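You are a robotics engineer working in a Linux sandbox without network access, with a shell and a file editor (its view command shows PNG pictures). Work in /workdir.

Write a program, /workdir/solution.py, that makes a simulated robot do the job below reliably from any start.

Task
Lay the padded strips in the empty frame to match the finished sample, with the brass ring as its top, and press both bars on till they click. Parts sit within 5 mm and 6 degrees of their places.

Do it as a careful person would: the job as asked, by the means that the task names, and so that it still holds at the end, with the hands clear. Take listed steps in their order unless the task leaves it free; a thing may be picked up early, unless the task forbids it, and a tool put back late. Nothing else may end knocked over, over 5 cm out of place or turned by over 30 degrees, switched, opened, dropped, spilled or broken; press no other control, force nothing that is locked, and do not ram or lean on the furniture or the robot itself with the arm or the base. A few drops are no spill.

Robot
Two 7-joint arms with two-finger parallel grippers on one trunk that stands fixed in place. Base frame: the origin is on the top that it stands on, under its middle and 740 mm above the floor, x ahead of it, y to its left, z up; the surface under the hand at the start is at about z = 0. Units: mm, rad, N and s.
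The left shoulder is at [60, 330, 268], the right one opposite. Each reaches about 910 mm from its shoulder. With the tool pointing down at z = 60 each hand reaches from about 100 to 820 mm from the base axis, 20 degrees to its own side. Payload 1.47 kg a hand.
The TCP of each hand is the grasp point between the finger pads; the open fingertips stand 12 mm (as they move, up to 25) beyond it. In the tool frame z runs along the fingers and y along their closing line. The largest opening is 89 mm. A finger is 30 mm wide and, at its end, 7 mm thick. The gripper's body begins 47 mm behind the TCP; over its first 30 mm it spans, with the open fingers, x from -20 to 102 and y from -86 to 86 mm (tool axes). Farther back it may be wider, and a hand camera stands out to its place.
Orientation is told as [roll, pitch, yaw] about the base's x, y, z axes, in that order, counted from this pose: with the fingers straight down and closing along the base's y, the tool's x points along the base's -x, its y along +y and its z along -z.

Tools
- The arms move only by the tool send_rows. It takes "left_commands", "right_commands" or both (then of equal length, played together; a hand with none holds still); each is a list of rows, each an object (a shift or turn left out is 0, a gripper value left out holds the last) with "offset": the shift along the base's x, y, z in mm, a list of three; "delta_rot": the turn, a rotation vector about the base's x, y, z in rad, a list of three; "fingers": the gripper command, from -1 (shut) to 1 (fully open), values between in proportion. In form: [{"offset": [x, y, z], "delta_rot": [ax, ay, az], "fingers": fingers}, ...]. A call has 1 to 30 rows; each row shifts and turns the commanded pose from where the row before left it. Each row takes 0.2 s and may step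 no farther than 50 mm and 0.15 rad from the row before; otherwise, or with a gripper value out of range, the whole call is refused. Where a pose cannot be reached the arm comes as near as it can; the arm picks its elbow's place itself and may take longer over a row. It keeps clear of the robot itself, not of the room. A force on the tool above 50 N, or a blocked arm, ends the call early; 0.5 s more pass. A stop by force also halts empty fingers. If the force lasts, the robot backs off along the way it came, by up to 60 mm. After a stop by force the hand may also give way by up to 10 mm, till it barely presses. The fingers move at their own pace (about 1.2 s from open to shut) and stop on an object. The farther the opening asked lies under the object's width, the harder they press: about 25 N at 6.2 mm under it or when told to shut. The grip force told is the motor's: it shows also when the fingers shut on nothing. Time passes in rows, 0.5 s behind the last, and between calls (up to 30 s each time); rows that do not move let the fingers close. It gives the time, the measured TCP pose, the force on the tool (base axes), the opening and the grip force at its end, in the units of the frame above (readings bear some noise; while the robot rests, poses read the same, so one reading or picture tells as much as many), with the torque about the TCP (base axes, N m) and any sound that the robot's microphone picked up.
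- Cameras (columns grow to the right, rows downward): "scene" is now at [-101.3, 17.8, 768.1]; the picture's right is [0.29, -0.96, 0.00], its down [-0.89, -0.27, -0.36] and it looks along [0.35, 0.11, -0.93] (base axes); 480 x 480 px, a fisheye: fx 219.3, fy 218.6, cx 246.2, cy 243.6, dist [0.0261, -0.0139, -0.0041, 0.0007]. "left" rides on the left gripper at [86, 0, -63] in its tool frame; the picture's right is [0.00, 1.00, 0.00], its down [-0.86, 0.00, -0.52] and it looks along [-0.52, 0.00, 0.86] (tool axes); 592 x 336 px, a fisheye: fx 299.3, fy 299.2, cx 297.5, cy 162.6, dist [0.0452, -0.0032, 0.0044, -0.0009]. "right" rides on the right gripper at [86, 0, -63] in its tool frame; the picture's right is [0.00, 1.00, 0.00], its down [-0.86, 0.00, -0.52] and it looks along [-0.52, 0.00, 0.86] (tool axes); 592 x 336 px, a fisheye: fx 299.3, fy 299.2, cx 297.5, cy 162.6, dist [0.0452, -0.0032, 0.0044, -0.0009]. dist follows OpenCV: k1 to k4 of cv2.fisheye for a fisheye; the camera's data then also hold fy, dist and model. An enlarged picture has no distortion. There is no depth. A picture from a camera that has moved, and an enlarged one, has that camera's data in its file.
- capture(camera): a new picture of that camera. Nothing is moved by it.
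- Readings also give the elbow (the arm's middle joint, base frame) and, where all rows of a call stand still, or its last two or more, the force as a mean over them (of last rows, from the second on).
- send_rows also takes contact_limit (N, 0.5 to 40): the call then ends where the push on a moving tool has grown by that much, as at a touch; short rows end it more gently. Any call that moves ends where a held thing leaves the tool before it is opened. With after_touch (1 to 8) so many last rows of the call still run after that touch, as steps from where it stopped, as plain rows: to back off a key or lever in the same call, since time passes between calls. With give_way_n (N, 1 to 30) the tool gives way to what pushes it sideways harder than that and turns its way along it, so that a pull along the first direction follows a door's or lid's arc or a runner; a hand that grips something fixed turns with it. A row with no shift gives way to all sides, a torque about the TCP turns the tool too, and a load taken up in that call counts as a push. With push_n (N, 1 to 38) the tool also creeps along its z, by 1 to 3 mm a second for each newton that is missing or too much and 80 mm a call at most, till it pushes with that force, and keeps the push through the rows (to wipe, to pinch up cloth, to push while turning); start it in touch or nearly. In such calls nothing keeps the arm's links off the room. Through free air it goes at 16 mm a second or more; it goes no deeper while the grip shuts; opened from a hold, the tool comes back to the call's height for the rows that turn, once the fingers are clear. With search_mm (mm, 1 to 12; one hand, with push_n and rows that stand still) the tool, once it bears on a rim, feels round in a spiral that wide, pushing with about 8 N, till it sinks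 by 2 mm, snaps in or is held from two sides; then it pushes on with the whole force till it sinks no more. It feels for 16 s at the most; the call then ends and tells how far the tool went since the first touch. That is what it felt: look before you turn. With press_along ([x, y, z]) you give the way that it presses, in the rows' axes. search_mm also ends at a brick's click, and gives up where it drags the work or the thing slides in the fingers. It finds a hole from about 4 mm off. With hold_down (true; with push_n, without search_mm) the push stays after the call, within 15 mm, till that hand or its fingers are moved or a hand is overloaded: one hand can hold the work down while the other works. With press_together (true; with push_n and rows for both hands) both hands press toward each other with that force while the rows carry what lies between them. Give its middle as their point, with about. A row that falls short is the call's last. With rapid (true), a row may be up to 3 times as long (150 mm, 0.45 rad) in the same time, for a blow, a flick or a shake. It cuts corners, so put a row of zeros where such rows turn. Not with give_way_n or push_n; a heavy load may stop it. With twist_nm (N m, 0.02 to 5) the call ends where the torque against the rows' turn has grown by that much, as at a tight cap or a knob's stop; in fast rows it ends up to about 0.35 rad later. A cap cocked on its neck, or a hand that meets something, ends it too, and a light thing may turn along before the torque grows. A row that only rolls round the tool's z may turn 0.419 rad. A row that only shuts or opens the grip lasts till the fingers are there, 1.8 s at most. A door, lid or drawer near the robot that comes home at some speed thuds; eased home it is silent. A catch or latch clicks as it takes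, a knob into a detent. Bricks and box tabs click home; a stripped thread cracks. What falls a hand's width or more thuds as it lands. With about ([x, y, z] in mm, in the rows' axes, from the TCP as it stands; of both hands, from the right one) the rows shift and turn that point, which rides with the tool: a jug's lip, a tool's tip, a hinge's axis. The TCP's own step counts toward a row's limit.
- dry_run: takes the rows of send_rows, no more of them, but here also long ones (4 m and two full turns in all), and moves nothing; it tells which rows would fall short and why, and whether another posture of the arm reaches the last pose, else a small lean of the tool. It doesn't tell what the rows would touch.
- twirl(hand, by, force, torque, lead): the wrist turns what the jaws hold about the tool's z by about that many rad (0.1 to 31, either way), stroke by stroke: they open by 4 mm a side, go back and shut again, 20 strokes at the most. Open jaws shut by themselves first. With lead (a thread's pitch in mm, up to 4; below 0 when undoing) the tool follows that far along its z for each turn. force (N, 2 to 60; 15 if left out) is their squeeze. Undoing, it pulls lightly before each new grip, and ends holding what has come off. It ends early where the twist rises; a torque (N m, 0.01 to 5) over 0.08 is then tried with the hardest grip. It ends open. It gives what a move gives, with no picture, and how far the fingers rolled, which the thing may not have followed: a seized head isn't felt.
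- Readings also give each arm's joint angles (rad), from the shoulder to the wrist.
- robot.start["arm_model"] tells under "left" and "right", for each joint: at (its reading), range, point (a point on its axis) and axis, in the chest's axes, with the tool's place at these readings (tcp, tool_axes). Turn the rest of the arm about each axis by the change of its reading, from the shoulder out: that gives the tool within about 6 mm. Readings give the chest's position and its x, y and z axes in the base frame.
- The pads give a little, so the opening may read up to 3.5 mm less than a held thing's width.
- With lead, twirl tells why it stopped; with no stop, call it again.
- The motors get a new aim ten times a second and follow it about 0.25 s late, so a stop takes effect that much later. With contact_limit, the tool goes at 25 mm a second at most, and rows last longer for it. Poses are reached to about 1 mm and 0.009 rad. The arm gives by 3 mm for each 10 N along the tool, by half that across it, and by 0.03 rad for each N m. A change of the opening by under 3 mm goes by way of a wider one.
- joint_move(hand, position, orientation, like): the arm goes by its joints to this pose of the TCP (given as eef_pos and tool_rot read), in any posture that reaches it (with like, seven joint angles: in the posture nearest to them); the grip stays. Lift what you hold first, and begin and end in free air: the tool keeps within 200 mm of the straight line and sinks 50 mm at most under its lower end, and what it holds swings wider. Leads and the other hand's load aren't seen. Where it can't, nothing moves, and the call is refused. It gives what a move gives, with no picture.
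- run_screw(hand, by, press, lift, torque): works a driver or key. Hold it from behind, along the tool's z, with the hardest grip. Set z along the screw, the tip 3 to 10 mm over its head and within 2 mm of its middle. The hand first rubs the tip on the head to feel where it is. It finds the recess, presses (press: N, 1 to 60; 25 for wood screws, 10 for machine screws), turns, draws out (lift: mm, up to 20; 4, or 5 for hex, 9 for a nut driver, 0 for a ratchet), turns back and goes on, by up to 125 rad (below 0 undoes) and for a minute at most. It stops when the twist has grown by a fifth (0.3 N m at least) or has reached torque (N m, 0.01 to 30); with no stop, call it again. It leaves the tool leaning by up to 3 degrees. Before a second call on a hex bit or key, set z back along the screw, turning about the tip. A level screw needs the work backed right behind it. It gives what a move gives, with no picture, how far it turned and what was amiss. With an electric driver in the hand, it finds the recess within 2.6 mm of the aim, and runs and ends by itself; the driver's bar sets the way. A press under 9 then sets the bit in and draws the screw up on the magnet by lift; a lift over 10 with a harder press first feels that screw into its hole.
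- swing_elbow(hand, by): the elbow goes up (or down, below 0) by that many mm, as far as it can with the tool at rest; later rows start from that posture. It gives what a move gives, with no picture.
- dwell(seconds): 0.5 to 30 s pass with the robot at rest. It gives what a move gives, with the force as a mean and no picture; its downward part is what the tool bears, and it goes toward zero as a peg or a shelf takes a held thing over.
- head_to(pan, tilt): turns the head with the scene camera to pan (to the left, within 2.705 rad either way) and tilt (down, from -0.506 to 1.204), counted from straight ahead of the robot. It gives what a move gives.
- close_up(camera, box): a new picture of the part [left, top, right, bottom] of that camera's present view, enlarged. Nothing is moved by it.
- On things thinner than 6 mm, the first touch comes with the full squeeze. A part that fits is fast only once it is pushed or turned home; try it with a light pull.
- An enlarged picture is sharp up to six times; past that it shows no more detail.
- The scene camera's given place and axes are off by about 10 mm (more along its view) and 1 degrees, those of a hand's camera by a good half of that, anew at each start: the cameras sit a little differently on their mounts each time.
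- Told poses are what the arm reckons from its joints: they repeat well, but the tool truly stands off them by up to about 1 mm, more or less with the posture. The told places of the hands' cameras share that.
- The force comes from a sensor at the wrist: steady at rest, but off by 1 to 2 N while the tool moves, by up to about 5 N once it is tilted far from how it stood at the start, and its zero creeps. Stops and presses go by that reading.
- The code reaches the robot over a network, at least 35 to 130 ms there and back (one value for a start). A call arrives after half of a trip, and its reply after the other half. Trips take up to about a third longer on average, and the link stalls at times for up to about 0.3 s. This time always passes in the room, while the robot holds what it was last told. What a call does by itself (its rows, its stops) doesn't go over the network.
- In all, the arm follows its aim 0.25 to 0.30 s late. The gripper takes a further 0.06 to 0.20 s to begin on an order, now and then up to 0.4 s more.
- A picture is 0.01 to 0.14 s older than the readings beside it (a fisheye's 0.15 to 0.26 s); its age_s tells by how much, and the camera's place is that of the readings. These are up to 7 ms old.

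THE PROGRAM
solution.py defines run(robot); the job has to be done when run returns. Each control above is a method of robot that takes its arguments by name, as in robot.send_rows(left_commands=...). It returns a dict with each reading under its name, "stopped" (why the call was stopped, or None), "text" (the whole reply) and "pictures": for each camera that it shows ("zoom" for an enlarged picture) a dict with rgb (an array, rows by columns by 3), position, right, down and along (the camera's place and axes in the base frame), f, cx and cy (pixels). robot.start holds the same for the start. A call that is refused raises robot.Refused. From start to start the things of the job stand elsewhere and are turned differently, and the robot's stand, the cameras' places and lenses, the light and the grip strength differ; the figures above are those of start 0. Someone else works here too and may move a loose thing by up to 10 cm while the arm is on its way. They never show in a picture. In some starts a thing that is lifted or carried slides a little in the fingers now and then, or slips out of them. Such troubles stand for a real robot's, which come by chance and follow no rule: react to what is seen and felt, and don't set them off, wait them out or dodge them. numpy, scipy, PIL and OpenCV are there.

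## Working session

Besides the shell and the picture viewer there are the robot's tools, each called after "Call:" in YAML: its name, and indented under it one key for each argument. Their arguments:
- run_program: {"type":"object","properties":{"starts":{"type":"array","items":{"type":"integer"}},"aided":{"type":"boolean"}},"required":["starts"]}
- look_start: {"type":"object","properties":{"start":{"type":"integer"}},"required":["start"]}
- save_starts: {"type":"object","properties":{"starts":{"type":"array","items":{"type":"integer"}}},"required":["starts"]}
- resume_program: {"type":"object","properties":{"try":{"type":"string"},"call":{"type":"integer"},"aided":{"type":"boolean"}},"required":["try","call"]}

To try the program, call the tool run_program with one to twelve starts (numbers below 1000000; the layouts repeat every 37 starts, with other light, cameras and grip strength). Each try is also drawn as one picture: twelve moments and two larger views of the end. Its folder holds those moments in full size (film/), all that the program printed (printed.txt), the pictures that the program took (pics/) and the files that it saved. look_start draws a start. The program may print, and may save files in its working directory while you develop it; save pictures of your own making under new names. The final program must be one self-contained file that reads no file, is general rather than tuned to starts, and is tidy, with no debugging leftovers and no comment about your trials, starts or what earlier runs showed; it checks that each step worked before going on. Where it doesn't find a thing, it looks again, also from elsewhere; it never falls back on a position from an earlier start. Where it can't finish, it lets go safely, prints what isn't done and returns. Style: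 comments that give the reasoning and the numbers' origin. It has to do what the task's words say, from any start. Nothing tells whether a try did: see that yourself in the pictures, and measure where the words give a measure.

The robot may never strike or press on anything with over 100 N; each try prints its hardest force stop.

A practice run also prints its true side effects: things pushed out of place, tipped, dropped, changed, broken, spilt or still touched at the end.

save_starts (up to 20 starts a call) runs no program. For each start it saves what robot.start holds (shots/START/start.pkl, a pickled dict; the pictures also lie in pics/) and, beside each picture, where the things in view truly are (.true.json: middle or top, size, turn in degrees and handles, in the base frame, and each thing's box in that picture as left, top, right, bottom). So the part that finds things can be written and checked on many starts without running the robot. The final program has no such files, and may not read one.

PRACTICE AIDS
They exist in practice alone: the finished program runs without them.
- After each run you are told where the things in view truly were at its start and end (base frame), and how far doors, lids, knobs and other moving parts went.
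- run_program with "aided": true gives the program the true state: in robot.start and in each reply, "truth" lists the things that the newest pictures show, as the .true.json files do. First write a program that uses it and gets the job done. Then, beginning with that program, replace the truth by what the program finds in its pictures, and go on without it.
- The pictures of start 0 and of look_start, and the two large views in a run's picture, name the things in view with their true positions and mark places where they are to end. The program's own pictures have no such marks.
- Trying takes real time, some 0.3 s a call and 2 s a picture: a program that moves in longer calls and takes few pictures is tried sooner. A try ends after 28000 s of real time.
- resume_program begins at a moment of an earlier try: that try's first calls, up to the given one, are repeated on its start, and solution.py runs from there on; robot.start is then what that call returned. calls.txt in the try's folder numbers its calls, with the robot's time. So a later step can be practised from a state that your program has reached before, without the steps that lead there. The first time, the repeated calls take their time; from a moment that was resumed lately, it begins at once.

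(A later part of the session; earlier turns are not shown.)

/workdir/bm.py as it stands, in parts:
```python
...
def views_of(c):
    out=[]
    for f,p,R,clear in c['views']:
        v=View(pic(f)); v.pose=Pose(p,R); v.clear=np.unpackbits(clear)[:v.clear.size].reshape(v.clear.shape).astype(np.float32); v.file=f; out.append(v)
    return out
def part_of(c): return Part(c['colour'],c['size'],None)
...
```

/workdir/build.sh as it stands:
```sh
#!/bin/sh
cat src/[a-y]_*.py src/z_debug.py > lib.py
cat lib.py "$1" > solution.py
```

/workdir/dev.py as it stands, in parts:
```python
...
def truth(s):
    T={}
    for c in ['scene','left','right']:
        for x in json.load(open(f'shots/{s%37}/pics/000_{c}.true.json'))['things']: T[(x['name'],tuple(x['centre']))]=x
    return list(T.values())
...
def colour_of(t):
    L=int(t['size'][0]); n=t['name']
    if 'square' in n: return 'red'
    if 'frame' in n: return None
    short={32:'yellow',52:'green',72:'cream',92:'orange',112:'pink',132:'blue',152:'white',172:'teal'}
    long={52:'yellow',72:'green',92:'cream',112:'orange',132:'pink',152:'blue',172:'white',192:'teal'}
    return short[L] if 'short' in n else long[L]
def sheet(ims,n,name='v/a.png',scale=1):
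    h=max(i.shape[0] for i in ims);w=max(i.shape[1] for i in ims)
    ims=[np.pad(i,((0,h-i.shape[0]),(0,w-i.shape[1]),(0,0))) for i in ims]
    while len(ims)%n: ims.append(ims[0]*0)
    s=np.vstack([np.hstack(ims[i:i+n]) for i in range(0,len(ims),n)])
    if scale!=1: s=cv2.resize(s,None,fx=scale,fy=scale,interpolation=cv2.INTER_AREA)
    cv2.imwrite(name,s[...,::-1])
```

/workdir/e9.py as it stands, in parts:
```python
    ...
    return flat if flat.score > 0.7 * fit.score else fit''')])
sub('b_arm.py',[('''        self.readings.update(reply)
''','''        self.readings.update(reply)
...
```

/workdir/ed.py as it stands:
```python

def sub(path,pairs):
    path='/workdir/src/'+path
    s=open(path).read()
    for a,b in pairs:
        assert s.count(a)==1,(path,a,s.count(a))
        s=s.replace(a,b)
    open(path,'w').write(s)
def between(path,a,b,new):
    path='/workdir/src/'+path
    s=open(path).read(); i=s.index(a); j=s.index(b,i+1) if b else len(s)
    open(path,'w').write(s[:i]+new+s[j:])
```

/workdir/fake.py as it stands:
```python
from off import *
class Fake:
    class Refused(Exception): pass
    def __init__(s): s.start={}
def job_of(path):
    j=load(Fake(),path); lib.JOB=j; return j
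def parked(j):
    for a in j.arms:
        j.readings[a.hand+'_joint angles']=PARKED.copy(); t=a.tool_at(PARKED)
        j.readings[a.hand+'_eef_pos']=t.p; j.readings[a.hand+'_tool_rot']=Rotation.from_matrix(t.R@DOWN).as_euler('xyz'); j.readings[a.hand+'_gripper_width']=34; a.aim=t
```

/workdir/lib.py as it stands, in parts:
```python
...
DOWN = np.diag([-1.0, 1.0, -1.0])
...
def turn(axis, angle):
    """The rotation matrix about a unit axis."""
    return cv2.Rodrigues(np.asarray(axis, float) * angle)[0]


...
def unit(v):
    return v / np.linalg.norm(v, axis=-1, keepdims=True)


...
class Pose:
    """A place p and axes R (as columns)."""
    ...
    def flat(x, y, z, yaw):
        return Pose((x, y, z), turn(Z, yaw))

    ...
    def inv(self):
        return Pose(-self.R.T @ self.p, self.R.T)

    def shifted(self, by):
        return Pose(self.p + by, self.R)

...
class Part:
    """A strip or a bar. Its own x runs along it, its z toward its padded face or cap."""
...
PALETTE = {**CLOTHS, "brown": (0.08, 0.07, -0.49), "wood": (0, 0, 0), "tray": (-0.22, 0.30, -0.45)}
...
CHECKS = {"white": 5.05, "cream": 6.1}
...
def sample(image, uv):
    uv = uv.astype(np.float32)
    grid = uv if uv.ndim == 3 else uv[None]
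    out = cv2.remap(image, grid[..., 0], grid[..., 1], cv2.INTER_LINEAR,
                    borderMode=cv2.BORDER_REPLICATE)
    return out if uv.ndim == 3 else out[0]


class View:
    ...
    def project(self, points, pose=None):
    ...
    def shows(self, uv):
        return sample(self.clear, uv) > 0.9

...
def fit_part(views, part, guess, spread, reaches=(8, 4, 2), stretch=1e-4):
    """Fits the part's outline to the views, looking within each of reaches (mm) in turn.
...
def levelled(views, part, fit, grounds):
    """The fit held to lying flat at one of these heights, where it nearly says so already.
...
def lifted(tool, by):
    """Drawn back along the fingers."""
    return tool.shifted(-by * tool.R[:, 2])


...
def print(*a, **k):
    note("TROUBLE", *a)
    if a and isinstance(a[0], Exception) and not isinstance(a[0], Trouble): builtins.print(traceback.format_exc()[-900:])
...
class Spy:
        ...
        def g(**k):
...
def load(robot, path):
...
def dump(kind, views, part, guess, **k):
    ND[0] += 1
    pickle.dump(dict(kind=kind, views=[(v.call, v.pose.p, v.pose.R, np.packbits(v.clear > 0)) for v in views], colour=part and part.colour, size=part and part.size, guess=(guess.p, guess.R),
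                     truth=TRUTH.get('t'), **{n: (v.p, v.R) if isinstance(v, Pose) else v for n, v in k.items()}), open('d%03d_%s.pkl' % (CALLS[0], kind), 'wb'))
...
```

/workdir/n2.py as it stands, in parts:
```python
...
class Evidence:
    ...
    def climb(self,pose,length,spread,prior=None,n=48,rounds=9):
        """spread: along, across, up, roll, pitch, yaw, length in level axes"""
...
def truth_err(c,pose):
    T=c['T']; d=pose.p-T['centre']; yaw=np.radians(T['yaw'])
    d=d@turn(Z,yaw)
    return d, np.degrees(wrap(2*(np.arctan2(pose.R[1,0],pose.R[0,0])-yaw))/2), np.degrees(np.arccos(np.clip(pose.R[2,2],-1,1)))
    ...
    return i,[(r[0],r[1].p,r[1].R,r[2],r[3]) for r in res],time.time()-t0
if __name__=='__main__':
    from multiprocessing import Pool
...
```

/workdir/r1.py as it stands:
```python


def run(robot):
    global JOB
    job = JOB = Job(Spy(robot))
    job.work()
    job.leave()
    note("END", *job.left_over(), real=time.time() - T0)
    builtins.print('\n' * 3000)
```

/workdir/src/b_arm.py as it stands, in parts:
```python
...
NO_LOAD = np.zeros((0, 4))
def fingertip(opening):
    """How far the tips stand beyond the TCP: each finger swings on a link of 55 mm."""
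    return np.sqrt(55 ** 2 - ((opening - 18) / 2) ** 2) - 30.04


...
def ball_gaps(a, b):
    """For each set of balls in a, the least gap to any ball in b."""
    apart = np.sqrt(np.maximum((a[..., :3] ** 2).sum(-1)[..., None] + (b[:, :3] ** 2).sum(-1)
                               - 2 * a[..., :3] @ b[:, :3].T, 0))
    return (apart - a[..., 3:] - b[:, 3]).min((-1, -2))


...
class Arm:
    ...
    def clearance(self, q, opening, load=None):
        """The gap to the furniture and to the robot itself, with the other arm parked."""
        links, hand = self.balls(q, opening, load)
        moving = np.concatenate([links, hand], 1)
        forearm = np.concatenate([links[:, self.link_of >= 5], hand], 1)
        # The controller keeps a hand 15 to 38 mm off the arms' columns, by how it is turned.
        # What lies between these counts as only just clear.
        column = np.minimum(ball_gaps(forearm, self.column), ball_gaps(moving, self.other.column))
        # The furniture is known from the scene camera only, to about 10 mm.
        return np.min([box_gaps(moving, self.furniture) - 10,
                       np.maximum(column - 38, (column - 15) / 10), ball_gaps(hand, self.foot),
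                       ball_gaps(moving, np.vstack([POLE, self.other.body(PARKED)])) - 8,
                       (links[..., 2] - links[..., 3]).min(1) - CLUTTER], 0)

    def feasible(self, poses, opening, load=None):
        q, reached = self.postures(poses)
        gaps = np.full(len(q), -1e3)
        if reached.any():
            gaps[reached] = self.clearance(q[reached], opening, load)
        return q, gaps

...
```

```bash
cd /workdir && cp -r src src_v2 && python - <<'E'
from ed import *
sub('b_arm.py',[('''        # The controller keeps a hand 15 to 38 mm off the arms' columns, by how it is turned.
        # What lies between these counts as only just clear.
''','''        # The controller keeps a hand up to 31 mm off the arms' columns, by how it is turned.
'''),('''                       np.maximum(column - 38, (column - 15) / 10), ball_gaps(hand, self.foot),
''','''                       column - 31, ball_gaps(hand, self.foot),
''')])
E
./build.sh r1.py; cat > b3.py <<'E'
from fake import *
j=job_of('runs/028_start45/prep.pkl'); parked(j); j.furniture[:]=[]
def options(part,pose,skews,leans):
    out=[]
    holds=[(pose,1)]
    if part.size[0]==part.size[1]: holds.append((pose@Pose.flat(0,0,0,np.pi/2),1))
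    elif part.size[0]<75: holds.append((pose,0))
    for (pose,closing),flip in itertools.product(holds,(1,-1)):
        z,y=Z,flip*pose.R[:,closing]
        top=Pose(pose.p+z*9,np.array([np.cross(y,z),y,z]).T); half,width=part.half[1-closing],part.size[closing]
        for s,lean,skew in itertools.product((-1,-0.6,0,0.6,1),leans,skews):
            out.append((lifted(top@Pose((s*max(0,half-14),0,-5.5),turn(Z,skew)@turn(Y,lean)@DOWN),fingertip(width)),width+12+abs(skew)*35,lean,skew))
    return out
for s in range(37):
    for t in truth(s):
        if not colour_of(t): continue
        if min(np.linalg.norm(np.array(t['centre'][:2])-c) for c in ((60,330),(60,-330),(0,0)))>140: continue
        part=Part(colour_of(t),t['size'],None); pose=Pose.flat(*t['centre'],np.radians(t['yaw']))
        res=[]
        for skews in ((0,),(0.3,-0.3),(0.6,-0.6)):
            O=options(part,pose,skews,(0,0.3,-0.3,0.45,-0.45,0.6,-0.6,0.85,-0.85)); best=(-99,)
            for a in j.arms:
                T=[o[0] for o in O]; g=a.feasible(T+[lifted(t,45) for t in T],O[0][1],NO_LOAD)[1].reshape(2,-1).min(0)
                i=g.argmax(); best=max(best,(g[i],a.hand[0],O[i][2],(g>0).sum()))
            res.append(best)
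        if res[0][0]<8: print(s,part.colour,int(part.size[0]),t['centre'],t['yaw'],t['tilt'],' | '.join(' '.join(map(fmt,r)) for r in res))
E
python b3.py
```

```text
8 red 32 [153.0, 329.0, 9.0] -52.0 0 -4.07 l -0.85 0 | 3.33 l -0.85 5 | 15.07 l -0.85 20
23 yellow 32 [152.0, 309.0, 9.0] -174.0 0 5.42 l -0.85 9 | 12.75 l -0.85 10 | 7.46 r 0.85 20
26 yellow 32 [85.0, 418.0, 9.0] -55.0 0 -5.24 l -0.85 0 | -0.70 l -0.85 0 | 8.49 l -0.85 18
```

```bash
cd /workdir && cat > n4.py <<'E'
from n2 import *
def edge_stage(V,part,base,grounds,allways=False):
    spread=(3,2,2.5,0.15,2.5/max(part.half[0],25),0.04)
    ways=[(1.0,np.eye(3)),(0.92,turn(X,np.pi/2)),(0.92,turn(X,-np.pi/2)),(0.75,turn(X,np.pi))]
    out=[]
    for belief,R in ways:
        g=base@Pose(R=R); g.p[2]+=part.half[2]-part.half@np.abs(R[2])
        f=fit_part(V,part,g,spread,(3,2,1.5),stretch=0.03)
        L=f.length
        l=levelled(V,part,f,grounds)
        out.append((l.outline,l.faces,l.pose.p,l.pose.R,L,l.ends,f.pose.p,f.pose.R,f.outline))
    return out
def run(i):
    c=C[i]; V=views_of(c); part=part_of(c); g=Pose(*c['guess']); t0=time.time()
    along=g.R[:,0] if abs(g.R[2,0])<0.7 else g.R[:,1]; yaw=np.arctan2(along[1],along[0])
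    g=Pose.flat(*g.p[:2],13,yaw)
    E=Evidence(V,part,g,'white' if c['T'] and c['T']['tilt']==180 else None)
    h=max(part.half[0],25)
    r=E.climb(g,part.size[0],(8,5,0,0,0,6/h,12),rounds=5)
    r=E.climb(r[1],r[2],(5,4,7,0,6/h,3/h,8),rounds=12)
    base=r[1].shifted(-1.2*Z); t1=time.time()
    e=edge_stage(V,part,base,(0,8))
    return i,(r[0],r[1].p,r[1].R,r[2],r[3]),e,(t1-t0,time.time()-t1)
if __name__=='__main__':
    from multiprocessing import Pool
    cv2.setNumThreads(1)
    with Pool(2) as p: R=p.map(run,range(len(C)),chunksize=4)
    pickle.dump(R,open('n4.pkl','wb'))
E
time OMP_NUM_THREADS=1 python n4.py; cat > n5.py <<'E'
from n2 import *
R=pickle.load(open('n4.pkl','rb'))
np.set_printoptions(precision=2,suppress=True,linewidth=220)
print(np.mean([r[3] for r in R],0))
rows=[]
for i,r,e,t in R:
    c=C[i]; T=c['T']
    if not T: continue
    sc=np.array([x[0]*x[1] for x in e]); k=(sc*(1,.92,.92,.75)).argmax(); b=e[k]
    d,dy,tilt=truth_err(c,Pose(b[2],b[3])); dr,_,_=truth_err(c,Pose(r[1],r[2]))
    rows.append((i,T['tilt'],tilt,*d,b[4]-c['size'][0],r[3]-c['size'][0],dr[2],r[4],b[0],*[x[1] for x in e],*[x[0] for x in e]))
A=np.array(rows)
names='i Ttilt tilt dx dy dz edgeL regL regz q outline f0 f+ f- f180 o0 o+ o- o180'.split()
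for sel,name in ((A[:,1]==0,'flat'),(A[:,1]==90,'side')):
    print(name,sel.sum(),'wrong class',(np.abs(A[sel,2]-A[sel,1])>45).sum(),'wrong ground',(np.abs(A[sel,5])>3).sum())
    for k in range(2,11): print('  ',names[k],np.percentile(A[sel,k],[0,1,5,50,95,99,100]))
print(names)
for r in A:
    if r[1] or abs(r[2])>10 or abs(r[5])>2.5 or abs(r[7])>7 or abs(r[4])>3 or r[10]<0.55: print('%-6s %3d'%(C[int(r[0])]['colour'],C[int(r[0])]['size'][0]),len(C[int(r[0])]['views']),' '.join('%4.0f'%x for x in r[:3]),' '.join('%5.1f'%x for x in r[3:9]),' '.join('%3.0f'%(100*x) for x in r[9:]))
E
python n5.py
```

```text
[0.13 0.49]
flat 368 wrong class 1 wrong ground 8
   tilt [ 0.    0.01  0.01  0.03  0.14 17.07 89.97]
   dx [-3.14 -2.74 -1.63  0.04  1.58  2.24  3.49]
   dy [-2.11 -1.76 -1.17 -0.01  1.06  1.65  2.23]
   dz [-4.56 -2.95 -0.    0.    0.    2.39  3.44]
   edgeL [-4.05 -2.36 -1.82 -0.69  0.49  1.61  3.16]
   regL [-9.2  -4.67 -3.32 -0.43  2.44  3.52  9.65]
   regz [-3.59 -1.74 -0.58  1.52  3.16  3.65  4.81]
   q [0.63 0.73 0.81 0.93 0.96 0.98 0.98]
   outline [0.64 0.71 0.75 0.85 0.92 0.95 0.96]
side 24 wrong class 3 wrong ground 1
   tilt [ 0.03  2.02  9.03 90.01 90.03 90.04 90.04]
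   dx [-1.96 -1.86 -1.53  0.19  1.27  3.03  3.55]
   dy [-0.57 -0.55 -0.48  0.3   1.15  1.41  1.48]
   dz [-1.   -0.8  -0.1   0.    0.    2.4   3.12]
   edgeL [-3.26 -2.99 -2.07 -0.87  0.58  0.9   0.97]
   regL [-2.58 -2.47 -2.06 -0.22  1.8   1.91  1.91]
   regz [-0.79 -0.69 -0.34  0.65  1.51  1.66  1.69]
   q [0.76 0.76 0.77 0.83 0.88 0.88 0.89]
   outline [0.63 0.64 0.66 0.75 0.82 0.83 0.84]
['i', 'Ttilt', 'tilt', 'dx', 'dy', 'dz', 'edgeL', 'regL', 'regz', 'q', 'outline', 'f0', 'f+', 'f-', 'f180', 'o0', 'o+', 'o-', 'o180']
white  152 2    2    5    4  -2.7  -0.0   1.1   0.5   2.9   1.6  81  80  99  97  85  56  80  82  81  80
pink   132 3    3   90   90   0.8   0.8  -0.0  -0.9  -0.9   0.7  86  77  86  97  80  12  55  77  73  69
pink   132 3    4   90   90  -2.0   1.2   0.0  -0.8   0.5   0.0  84  81  90 100  88   5  81  81  78  68
pink   132 3    5   90   90   0.2  -0.2   0.0  -1.1  -1.0  -0.2  81  82  88  95  84   6  55  82  80  66
white  172 2    7    0    0   2.2  -0.1   0.0  -1.3  -9.2   1.9  92  92 100  91  95  60  92  75  69  87
blue   132 3   43    0    0  -1.0  -0.4   0.0   1.4   7.8   0.9  94  75  86  87  89  14  75  65  68  62
white  152 2   47    5    4  -2.0   0.1   0.6   0.2   1.6   1.4  84  90  99 100  99  56  90  71  78  90
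pink   132 3   48   90   90   1.1   1.0  -0.0  -0.2  -0.6   0.7  86  81  86  99  82  11  60  81  75  71
pink   112 2   52    8    7  -0.1  -0.9   1.3  -0.6   0.0   2.4  96  97  97  90  85  24  97  75  81  91
cream   92 2   53    0    1  -0.7  -0.4   3.2  -0.5  -1.5   3.7  83  84  96  93  91  47  84  79  78  84
white  172 2   61    0    5  -3.0   2.2   3.4  -4.1  -4.2   3.5  80  93  89  68  81  49  93  71  68  93
green   52 2   71    7   69  -1.8  -0.8   7.1  -3.1  -0.7   0.1  94  84  91 100  94  10  84  84  86  50
green   52 2   72    7    0   0.1   0.8  -3.0  -0.8  -1.6  -1.0  94  79  94  91  93  12  79  58  71  70
green   52 2   73    7    0  -0.4   0.0  -3.0  -0.9  -2.1  -0.2  92  67  81  89  72  52  67  58  42  69
pink   132 2   87   11   10  -0.5  -0.3   1.2  -0.5  -0.3   0.7  97  95  99  77  93  19  95  64  72  49
teal   192 3  105    2    3   0.4  -0.2   0.8  -0.2  -1.3   0.6  86  83  94  89  77  28  83  76  71  63
white  152 2  110    5    4  -1.8  -0.1   1.1   0.3   2.6   1.9  83  91  99  94  87  56  91  63  81  91
pink   132 3  111   90   90   1.3   1.1  -0.0  -0.2  -0.4   0.6  86  82  86 100  81   9  60  82  75  68
cream   72 2  116    0    3  -1.4  -0.1   3.2  -3.3  -1.9   4.7  74  72  72  83  78  46  72  51  36  66
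green   52 2  141    7    9  -1.7   0.2   1.2  -1.4  -0.8   1.0  94  86 100 100  94   9  86  86  87  44
green   52 2  142    7    5  -1.5   0.9   0.5  -1.5  -2.1   0.2  94  85  94  89  91  10  85  80  72  73
green   52 2  143    7    0   0.5  -0.1  -3.0  -0.8  -2.2  -0.5  92  67  81  89  74  52  67  58  56  67
teal   172 3  151    3    5   0.4  -0.8   0.9  -0.8  -2.9   0.4  92  88  94  87  94  13  88  69  84  60
white  172 2  158    0    5   1.4   0.2   3.3  -2.2   8.5  -0.2  74  89 100  98  87  57  89  88  89  89
cream   72 2  178    8    9  -0.2  -0.0   1.1  -0.3   0.2   1.9  82  80  96  83  94  57  80  73  67  80
orange  92 2  185   90   90  -0.0   0.9   0.0  -2.1  -0.3   0.4  88  75  96  98  80  28  65  75  81  69
orange  92 3  186   90   90   0.0   0.8   0.0  -0.9  -0.2   1.1  85  78  87  99  79  11  62  78  68  64
blue   132 2  189   19   10   0.3  -0.4   0.9  -1.3  -1.5  -1.4  94  80  88  67  83  34  80  56  79  70
blue   132 3  190   53   65   0.4  -0.2   0.7  -1.8  -0.2  -1.9  86  70  85  93  83  21  67  70  47  46
blue   132 2  191   57    7  -1.0  -0.6   0.7  -1.9   2.6  -1.9  93  68  92  90  77  28  68  50  60  57
blue   132 3  192   55   69  -0.1   0.6   0.3  -1.4  -1.3  -2.0  82  66  83  93  74  11  66  66  51  55
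blue   132 2  193   57    8  -1.0  -0.6   1.0  -2.2   0.6  -1.6  93  69  92  89  76  17  69  52  64  63
blue   132 3  194   56   61  -0.4   0.2   1.6  -2.3  -0.8  -2.1  90  80  84  91  73   3  68  80  50  51
blue   132 3  195   90   90  -0.1  -0.0   0.0  -1.2   1.9  -0.4  83  75  97  86  97  16  67  84  75  72
blue   132 3  196   90   90   0.5   0.4   0.0  -0.7   1.9   0.3  80  72  86  77  98  17  65  65  72  67
teal   172 2  200    5    6   1.4   0.2  -0.9   2.2  -0.4  -1.4  90  90  94  83  77  18  90  81  55  85
teal   172 2  232    4    0   2.3   0.7  -5.0   0.4  -5.2  -2.1  90  78  96  74  73   8  78  54  58  20
white  172 2  257    0    3   3.5  -0.9  -0.6   3.2   9.6  -3.6  89  81 100 100 100  51  81  78  69  82
pink   132 2  260   11   10  -0.4  -0.4   0.8  -0.3   0.1   0.4  97  96  99  76  92  28  96  58  72  68
white  152 2  330    5    5  -0.4  -0.1   2.1  -0.4   1.3   3.1  83  95  99 100  84  56  95  65  88  95
pink   132 2  331   90    0  -1.5   1.5  -1.0   0.7   1.0  -0.2  89  75  93  99  85  24  75  67  66  64
pink   132 3  332   90   90   0.2   0.7  -0.0   1.0   0.8   0.4  86  63  85  95  76  16  50  63  60  58
cream   72 3  364   90   90  -0.4  -0.3   0.0   0.1  -1.9   1.7  77  82  92  92  88  57  62  82  81  55
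yellow  52 3  366   90   90  -1.5   0.7   0.0  -1.2   1.2   0.6  78  74  78  92  72  12  62  74  77  70
yellow  32 3  368   90   90   0.7  -0.3   0.0  -0.7   1.2  -0.8  81  84  90  89  91  19  57  80  84  50
red     32 2  370    0   15  -2.1  -1.4  -4.6   2.9  -0.4  -3.1  87  83  98  63  60  61  83  34  29  82
red     32 2  377    0   13  -0.5  -0.1  -2.4  -1.0  -4.4  -1.4  82  83  84  76  44  40  83  46  41  70
red     32 2  381    0   18  -0.8  -0.4  -3.2  -0.5  -4.6  -1.6  82  87  84  72  46  38  87  43  40  68
red     32 2  383    0   18  -0.4  -0.3  -2.9  -0.6  -4.8  -1.2  82  85  86  76  43  39  85  44  35  58
red     32 2  384    0   18  -0.8  -0.3  -3.0  -0.6  -4.7  -1.6  81  87  85  79  53  39  87  39  32  68
red     32 2  385    0   17  -0.9  -0.3  -3.1  -0.6  -4.8  -1.4  82  86  82  77  53  40  86  47  37  70
yellow  52 3  397   90   90   0.7  -0.4   0.0  -0.8   0.7   0.1  77  80  77  95  85  11  69  80  76  71
yellow  52 3  398   88   87  -0.2   0.6   1.1   0.8   0.6   0.7  83  78  79  89  70  18  54  78  63  63
yellow  52 3  399   88   87  -0.1   1.0   1.2   0.2   0.8   0.9  83  79  72  90  70  18  60  79  66  66
yellow  52 3  400   88   87   0.7   1.1   1.1   0.4   0.5   0.7  83  82  80  90  70  17  58  82  68  68
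yellow  52 3  401   87   86   0.4   0.1   1.8   0.2   0.6   1.0  83  79  82  89  72  19  58  79  66  67
yellow  52 3  402   87   86   0.0   1.0   1.8   0.2   1.1   1.1  83  81  82  87  72  17  55  81  67  69
yellow  52 3  403   87   86   0.4   1.1   1.7   0.1   1.0   1.0  83  80  72  87  74  17  65  80  67  68
yellow  52 3  404   88   86   0.1   1.2   1.3   0.3   0.9   0.9  82  82  73  88  70  17  62  82  69  65
yellow  52 3  405   88   88  -0.1   0.8   1.1   0.7   0.6   0.7  83  78  80  92  72  18  57  78  63  67
yellow  52 3  406   87   86   0.3   0.5   1.2   0.3   0.9   0.4  83  80  81  89  71  17  59  80  63  66
yellow  52 3  407   88   87  -0.3   0.6   1.0   0.8   0.7   0.7  83  78  80  92  71  17  53  78  64  66
yellow  52 3  408   88   87   0.3   1.2   1.2   0.5   1.0   0.7  83  82  80  90  70  18  58  82  68  65
yellow  52 3  409   87   87   0.3   0.5   0.6   0.9   0.6   0.3  83  80  73  91  71  17  60  80  64  63
yellow  52 3  410   87   88  -0.1   0.6   0.8   0.9   0.7   0.5  83  80  81  91  72  18  53  80  66  67
yellow  52 2  420   14   10   0.1   0.7   0.7  -0.7  -0.8   0.2  96  91  96  99  81  15  91  75  76  92
green   52 3  447   90   90  -0.9   0.2   0.0  -1.5  -0.7   1.1  80  74  79  90  78  18  63  74  64  72
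teal   192 2  456    5    4   0.7   0.3  -0.0   1.3  -2.6   0.2  91  82  94  89  75  22  82  77  67  63
cream   92 2  482   90    9   3.5   0.3  -0.1  -3.3  -2.1   1.1  82  82 100  99  99  52  82  63  63  60
cream   92 3  483   90   90   0.2  -0.5   0.0  -1.1   1.1   1.6  76  73  88  88  84  50  57  73  73  68
blue   132 2  496   90   11  -0.6  -0.6   3.1  -1.7  -0.8  -0.3  86  73  93  81  74  25  73  72  82  57
blue   132 3  497   90   90   0.8   0.2   0.0  -1.8  -0.8   0.8  82  66  80  90  84   2  62  66  67  58
blue   132 3  498   90   90   0.6   0.6   0.0  -1.9  -1.4   1.2  82  66  80  84  90   4  58  69  66  66
blue   132 3  499   90   90   1.2  -0.5  -0.0  -1.4  -2.6   1.1  82  71  80  89  85   1  62  62  71  53
blue   132 2  501  180  180   1.7  -1.8   0.0   0.0  -3.5   2.3  64  44  13   7  22  86  89  73  84  44
blue   132 2  502  180  180   1.7  -1.5   0.0  -0.2  -5.1   1.9  64  45   8   7  21  87  89  79  82  45
cream   92 2  515    9    8   2.9   1.2  -1.6  -0.7  -0.2  -0.5  73  85  91  83  89  57  85  74  59  84
cream   92 3  516    9    9  12.9   0.6  -1.2  -0.0   6.0   5.7  69  63  88 100 100  64  63  32  46  63
cream   92 2  517    8    9  20.8  -1.1   1.6   1.7  37.9   4.2  55  35  91  86  96  64  35  29  21  30
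red     32 2  522   15   13  -0.3   0.6   1.2  -0.9  -1.6  -0.6  90  86  91  79  61  36  86  49  39  55
teal   172 2  531    5    6   0.8  -0.9   0.9  -0.5  -2.0   1.1  93  94  93  89  85  18  94  79  78  72
white  172 2  536    5    5  -0.5   0.6   1.5  -0.7   1.1   1.5  85  95  98  99  87  55  95  78  80  95
white  152 2  538   17    3  -2.7   1.6   3.4  -3.6  -1.2   2.8  82  76  93  96  78  70  76  70  69  76
cream   72 3  542   90   90  -1.4   0.3   0.0  -0.5   0.2   1.0  85  70  97  97  95  55  58  70  70  55
cream   72 3  543   90   90  -1.1  -0.0   0.0   0.0   0.5   0.9  85  72  97  96  92  55  54  72  72  52
yellow  32 2  547    0   90  -1.1   0.9   1.0   0.0   2.3  -0.3  92  69  93  85  94  60  63  56  69  63
real	3m9.667s
user	6m12.650s
sys	0m1.699s
```

```bash
cd /workdir && cat > n6.py <<'E'
from n2 import *
R={r[0]:r for r in pickle.load(open('n4.pkl','rb'))}
ims=[]
for i in map(int,sys.argv[1:]):
    c=C[i]; V=views_of(c); part=part_of(c); e=R[i][2][1]; pose=Pose(e[2],e[3])
    for v in V[:3]:
        # rectified: plane through the axis, facing the camera
        a=pose.R[:,0]; w=v.pose.p-pose.p; w=unit(w-a*(w@a)); b=np.cross(w,a)
        L=min(part.half[0]+8,70)
        g=pose.p+np.arange(-L,L,0.25)[None,:,None]*a+np.arange(-22,22,0.25)[:,None,None]*b
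        im=sample(v.rgb,v.project(g)); im=(255*(im/255)**0.75).clip(0,255).astype(np.uint8).copy()
        cv2.putText(im,'%d %.0f'%(i,np.degrees(np.arcsin(w@np.cross(Z,a)))),(2,14),0,0.5,(255,0,0)); ims.append(im)
    ims+=[ims[-1]*0]*(3-len(V))
sheet(ims,3)
E
python n6.py 3 186 195 497 364 483 542 366 368 447
```

```text
(no output)
```

View /workdir/v/a.png

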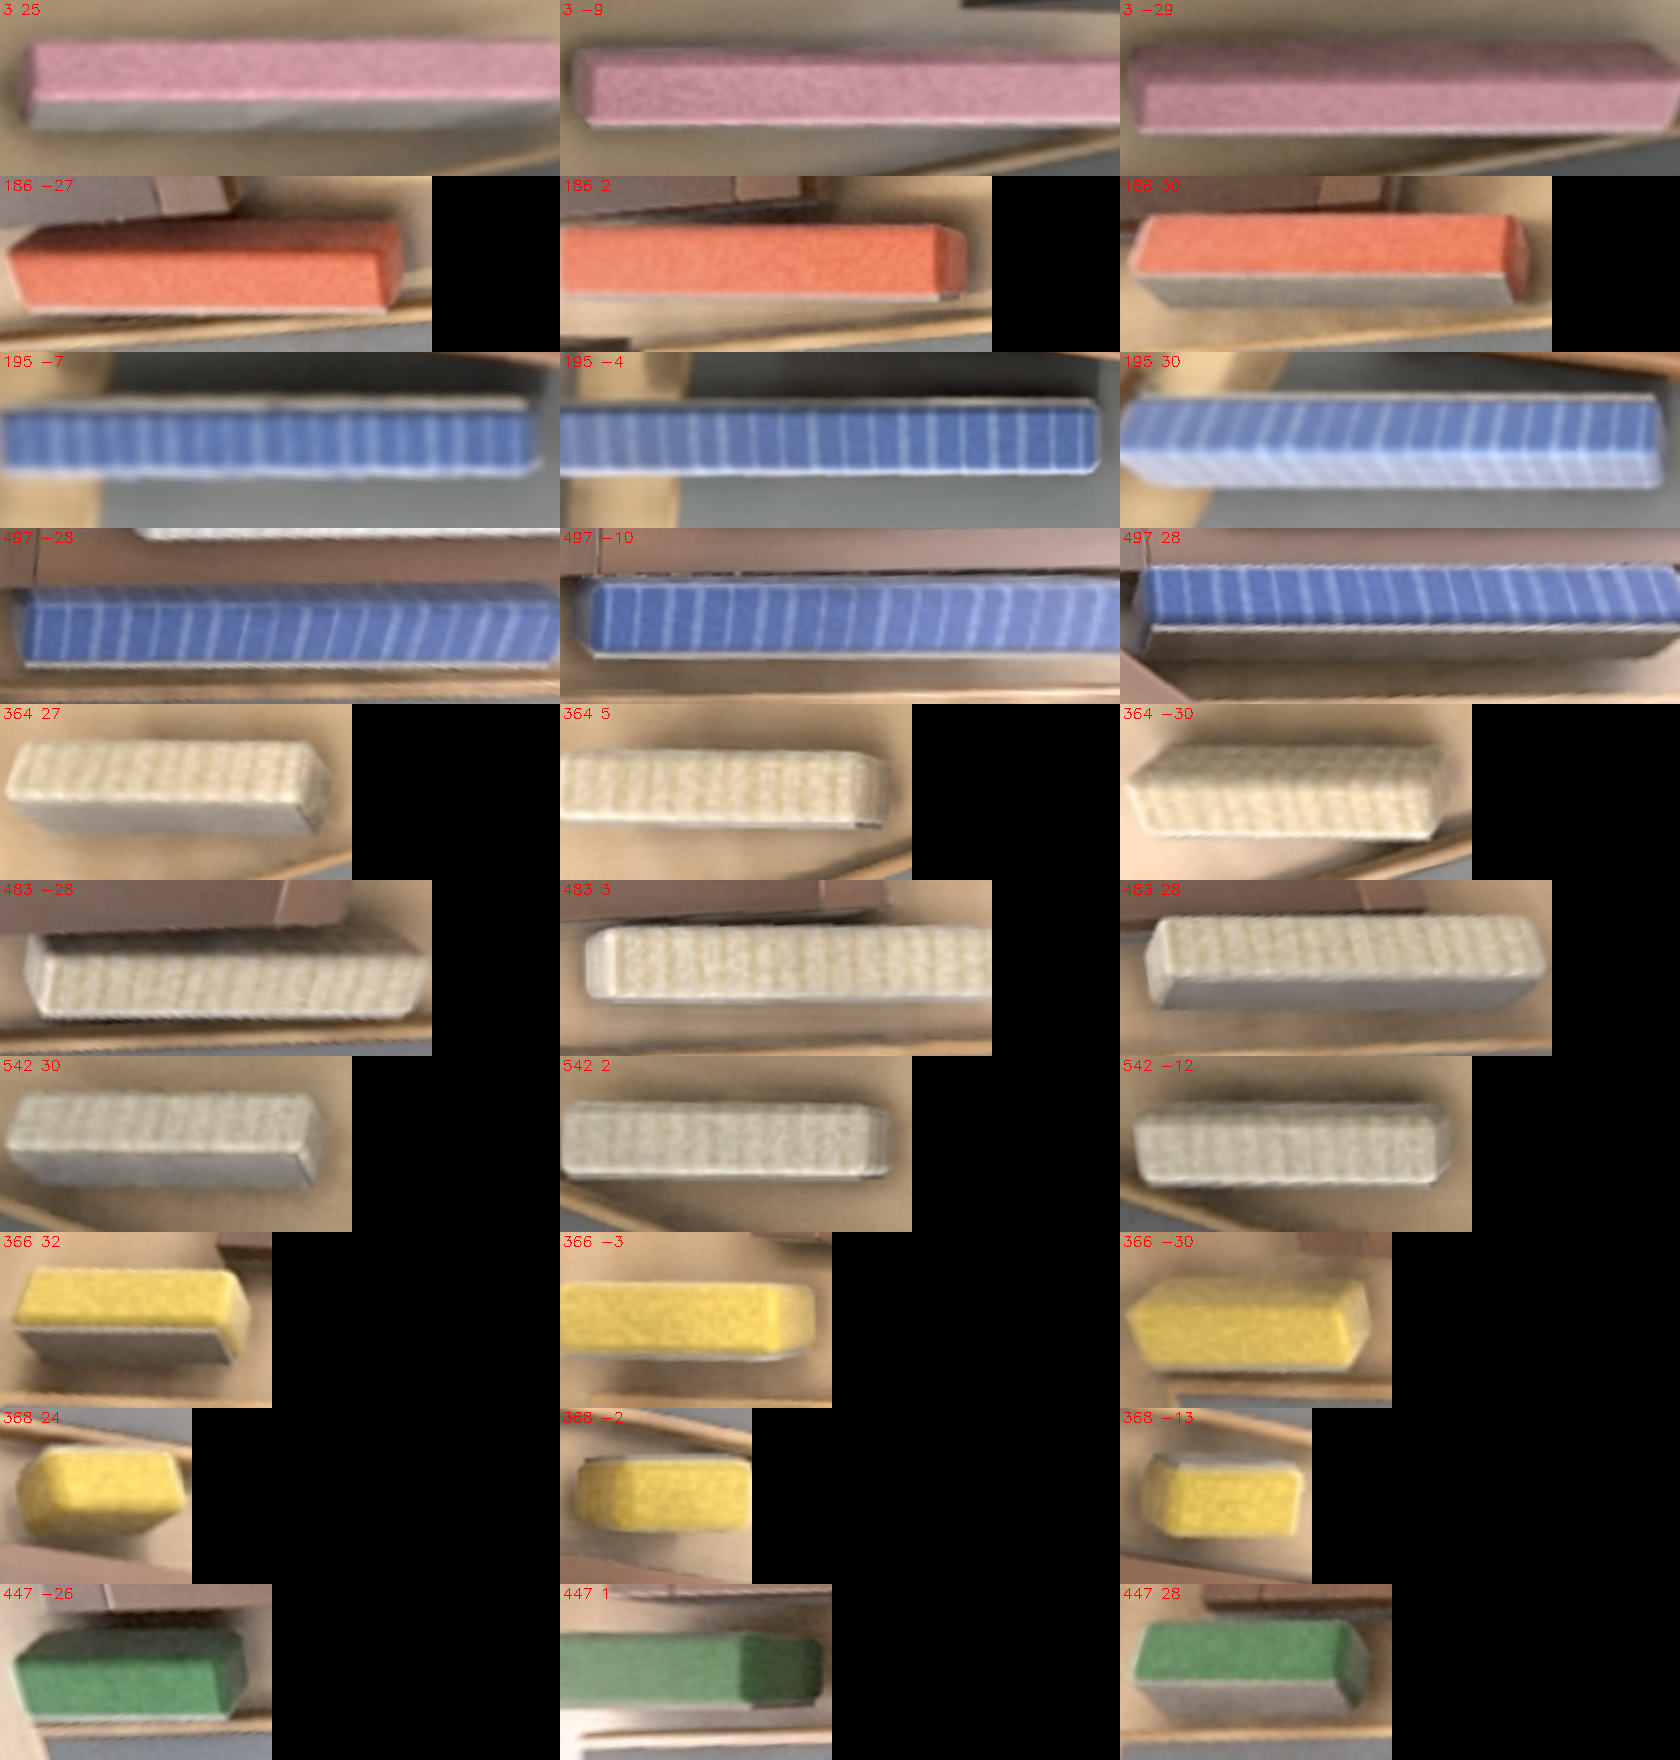

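```bash
cd /workdir && cat > n7.py <<'E'
from n2 import *
R={r[0]:r for r in pickle.load(open('n4.pkl','rb'))}
def back(view,part,pose):
    eye=pose.inv()(view.pose.p)
    along=np.arange(4-part.half[0],part.half[0]-4,0.7)
    grid=np.stack(np.broadcast_arrays(along[:,None],np.arange(-3,4),-part.half[2]),-1)
    uv=view.project(pose(grid)); ok=view.shows(uv).all(1)
    slant=(-eye[2]-part.half[2])/np.linalg.norm(eye[1:])
    if slant<0.2 or ok.mean()<0.4: return None
    col=sample(view.colour,uv).mean(1)
    if part.colour in CHECKS:
        light=col[:,2]; light=(light-gaussian_filter(light,4))*ok
        periods=np.arange(3,12,0.04)
        waves=np.abs(np.exp(2j*np.pi*along/periods[:,None])@light)
        peak=waves[np.abs(periods/CHECKS[part.colour]-1)<0.04].max()
        return slant,peak/np.median(waves),200*peak/ok.sum(),np.median(col[ok,2])
    b=np.array([-0.07,0.11]); u=np.array(PALETTE[part.colour][:2])-b
    m=np.median(col[ok],0)
    return slant,(m[:2]-b)@u/(u@u),0,m[2]
S={}
for i,c in enumerate(C):
    T=c['T']
    if not T: continue
    V=views_of(c); part=part_of(c)
    for k in (1,2,3):
        e=R[i][2][k]; pose=Pose(e[2],e[3])
        for v in V:
            b=back(v,part,pose)
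            if b: S.setdefault((c['colour'],'up' if T['tilt']<25 else 'side' if T['tilt']<120 else 'over','top' if k==3 else 'flank'),[]).append((i,k,*b))
np.set_printoptions(precision=2,suppress=True,linewidth=220)
for key in sorted(S):
    A=np.array(S[key])
    if key[1]=='up' or key[2]=='top': print(key,len(A),np.percentile(A[:,3],[0,2,10,50,100]),np.percentile(A[:,4],[0,2,10,50,100]) if key[0] in CHECKS else '', 'lowest',[(int(a[0]),round(a[2],2),round(a[5],1)) for a in A[np.argsort(A[:,3])[:3]].tolist()])
    else: print(key,' '.join('%d/%d:%.2f'%(a[0],a[1],a[3])+('(%.1f)'%a[4] if a[4] else '') for a in A))
E
python n7.py
```

```text
('blue', 'over', 'flank') 501/1:0.49 502/1:0.48
('blue', 'over', 'top') 4 [0.16 0.16 0.16 0.16 0.17]  lowest [(501, 0.82, -0.1), (502, 0.84, -0.1), (501, 0.94, -0.2)]
('blue', 'side', 'flank') 190/2:0.85 191/2:0.87 192/2:0.88 193/2:0.86 194/2:0.88 195/1:0.60 196/1:0.58 196/2:-0.04 496/1:0.23 497/1:-0.00 497/2:-0.03 498/1:-0.02 498/2:-0.02 499/1:-0.01 499/2:-0.05
('blue', 'side', 'top') 30 [0.66 0.69 0.88 1.   1.11]  lowest [(191, 0.74, -0.2), (190, 0.72, -0.2), (193, 0.79, -0.2)]
('blue', 'up', 'flank') 30 [0.38 0.38 0.44 0.58 0.79]  lowest [(124, 0.28, -0.7), (44, 0.44, -1.0), (43, 0.42, -0.9)]
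('blue', 'up', 'top') 66 [0.65 0.74 0.85 0.94 1.04]  lowest [(189, 0.66, -0.6), (295, 0.91, -0.4), (198, 0.92, -0.5)]
('cream', 'side', 'flank') 364/1:1.84(0.4) 364/2:2.77(2.8) 483/1:0.65(0.1) 483/2:1.57(1.7) 542/1:1.46(0.4) 543/1:1.83(0.6)
('cream', 'side', 'top') 14 [ 5.    5.2   5.87  7.94 10.11] [2.27 2.4  2.79 3.26 4.11] lowest [(482, 0.97, 0.2), (364, 0.83, 0.2), (364, 0.93, 0.2)]
('cream', 'up', 'flank') 59 [ 0.76  1.2   2.07  4.14 14.76] [0.08 0.13 0.74 1.81 3.51] lowest [(115, 0.28, 0.2), (115, 0.64, 0.3), (116, 0.43, -0.8)]
('cream', 'up', 'top') 98 [2.81 3.6  6.02 7.16 9.84] [0.16 0.28 1.94 2.98 4.29] lowest [(220, 0.89, 0.1), (516, 0.94, 0.2), (517, 0.9, 0.2)]
('green', 'side', 'flank') 447/1:0.00 447/2:0.23
('green', 'side', 'top') 3 [0.75 0.76 0.81 1.06 1.1 ]  lowest [(447, 0.92, -0.2), (447, 0.84, -0.4), (447, 0.87, -0.1)]
('green', 'up', 'flank') 25 [0.28 0.32 0.38 0.45 0.64]  lowest [(448, 0.24, 0.1), (183, 0.47, -1.0), (342, 0.41, -1.0)]
('green', 'up', 'top') 56 [0.38 0.42 0.9  1.01 1.14]  lowest [(143, 0.86, 0.2), (73, 0.86, 0.2), (226, 0.92, -0.3)]
('orange', 'side', 'flank') 185/2:0.83 186/1:-0.01 186/2:0.73
('orange', 'side', 'top') 5 [0.77 0.77 0.78 0.8  0.9 ]  lowest [(185, 0.84, -0.2), (186, 0.85, -0.3), (186, 0.94, -0.2)]
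('orange', 'up', 'flank') 22 [0.56 0.58 0.62 0.7  0.77]  lowest [(451, 0.42, -0.2), (41, 0.41, -0.6), (76, 0.29, -0.7)]
('orange', 'up', 'top') 50 [0.59 0.77 0.95 1.   1.08]  lowest [(553, 0.92, -0.2), (450, 0.91, -0.3), (553, 0.85, -0.5)]
('pink', 'side', 'flank') 3/1:0.07 3/2:0.70 4/1:0.08 5/1:0.07 48/1:0.07 48/2:0.67 111/1:0.07 111/2:0.70 331/2:0.75 332/1:0.07 332/2:0.71
('pink', 'side', 'top') 20 [0.9  0.93 0.98 1.02 1.03]  lowest [(5, 0.9, -0.1), (331, 0.83, -0.0), (4, 0.92, -0.2)]
('pink', 'up', 'flank') 44 [0.57 0.63 0.71 0.8  0.91]  lowest [(393, 0.26, -0.7), (389, 0.45, -1.2), (50, 0.31, -0.7)]
('pink', 'up', 'top') 112 [0.76 0.82 0.88 0.96 1.05]  lowest [(481, 0.94, -0.1), (64, 0.91, -0.1), (134, 0.86, -0.1)]
('red', 'up', 'flank') 49 [0.47 0.53 0.61 0.99 1.29]  lowest [(23, 0.24, -0.8), (289, 0.26, -1.2), (94, 0.3, -1.2)]
('red', 'up', 'top') 70 [0.32 0.4  0.49 0.98 1.14]  lowest [(370, 0.81, -0.3), (374, 0.34, -0.4), (372, 0.34, -0.4)]
('teal', 'up', 'flank') 22 [0.29 0.32 0.43 0.5  0.57]  lowest [(532, 0.43, -1.1), (152, 0.45, -0.8), (456, 0.58, -0.9)]
('teal', 'up', 'top') 56 [0.68 0.68 0.77 0.88 0.99]  lowest [(232, 0.94, -0.0), (200, 0.92, -0.0), (456, 0.81, -0.2)]
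('white', 'up', 'flank') 141 [0.94 1.19 1.61 3.95 9.32] [0.16 0.28 0.4  0.94 1.95] lowest [(313, 0.23, -0.0), (7, 0.24, 0.2), (314, 0.22, -0.1)]
('white', 'up', 'top') 189 [ 3.19  3.78  5.04  8.84 11.1 ] [0.68 0.95 1.34 1.9  2.75] lowest [(435, 0.93, 0.1), (435, 0.97, 0.1), (538, 0.92, 0.0)]
('yellow', 'side', 'flank') 366/1:0.04 366/2:0.43 368/1:0.48 397/1:-0.17 398/1:-0.08 398/2:0.53 399/1:-0.08 399/2:0.55 400/1:-0.09 400/2:0.56 401/1:-0.08 401/2:0.56 402/1:-0.08 402/2:0.55 403/1:-0.08 403/2:0.55 404/1:-0.09 404/2:0.55 405/1:-0.09 405/2:0.55 406/1:-0.08 406/2:0.53 407/1:-0.09 407/2:0.56 408/1:-0.09 408/2:0.55 409/1:-0.08 409/2:0.55 410/1:-0.09 410/2:0.54
('yellow', 'side', 'top') 48 [0.85 0.85 0.86 0.98 1.15]  lowest [(399, 0.74, 0.2), (403, 0.75, 0.2), (407, 0.74, 0.3)]
('yellow', 'up', 'flank') 51 [0.42 0.47 0.51 0.63 1.27]  lowest [(442, 0.42, 0.3), (547, 0.36, -0.5), (91, 0.23, -0.3)]
('yellow', 'up', 'top') 97 [0.63 0.73 0.9  0.99 1.14]  lowest [(138, 0.91, 0.3), (444, 0.57, 0.3), (68, 0.91, 0.1)]
```

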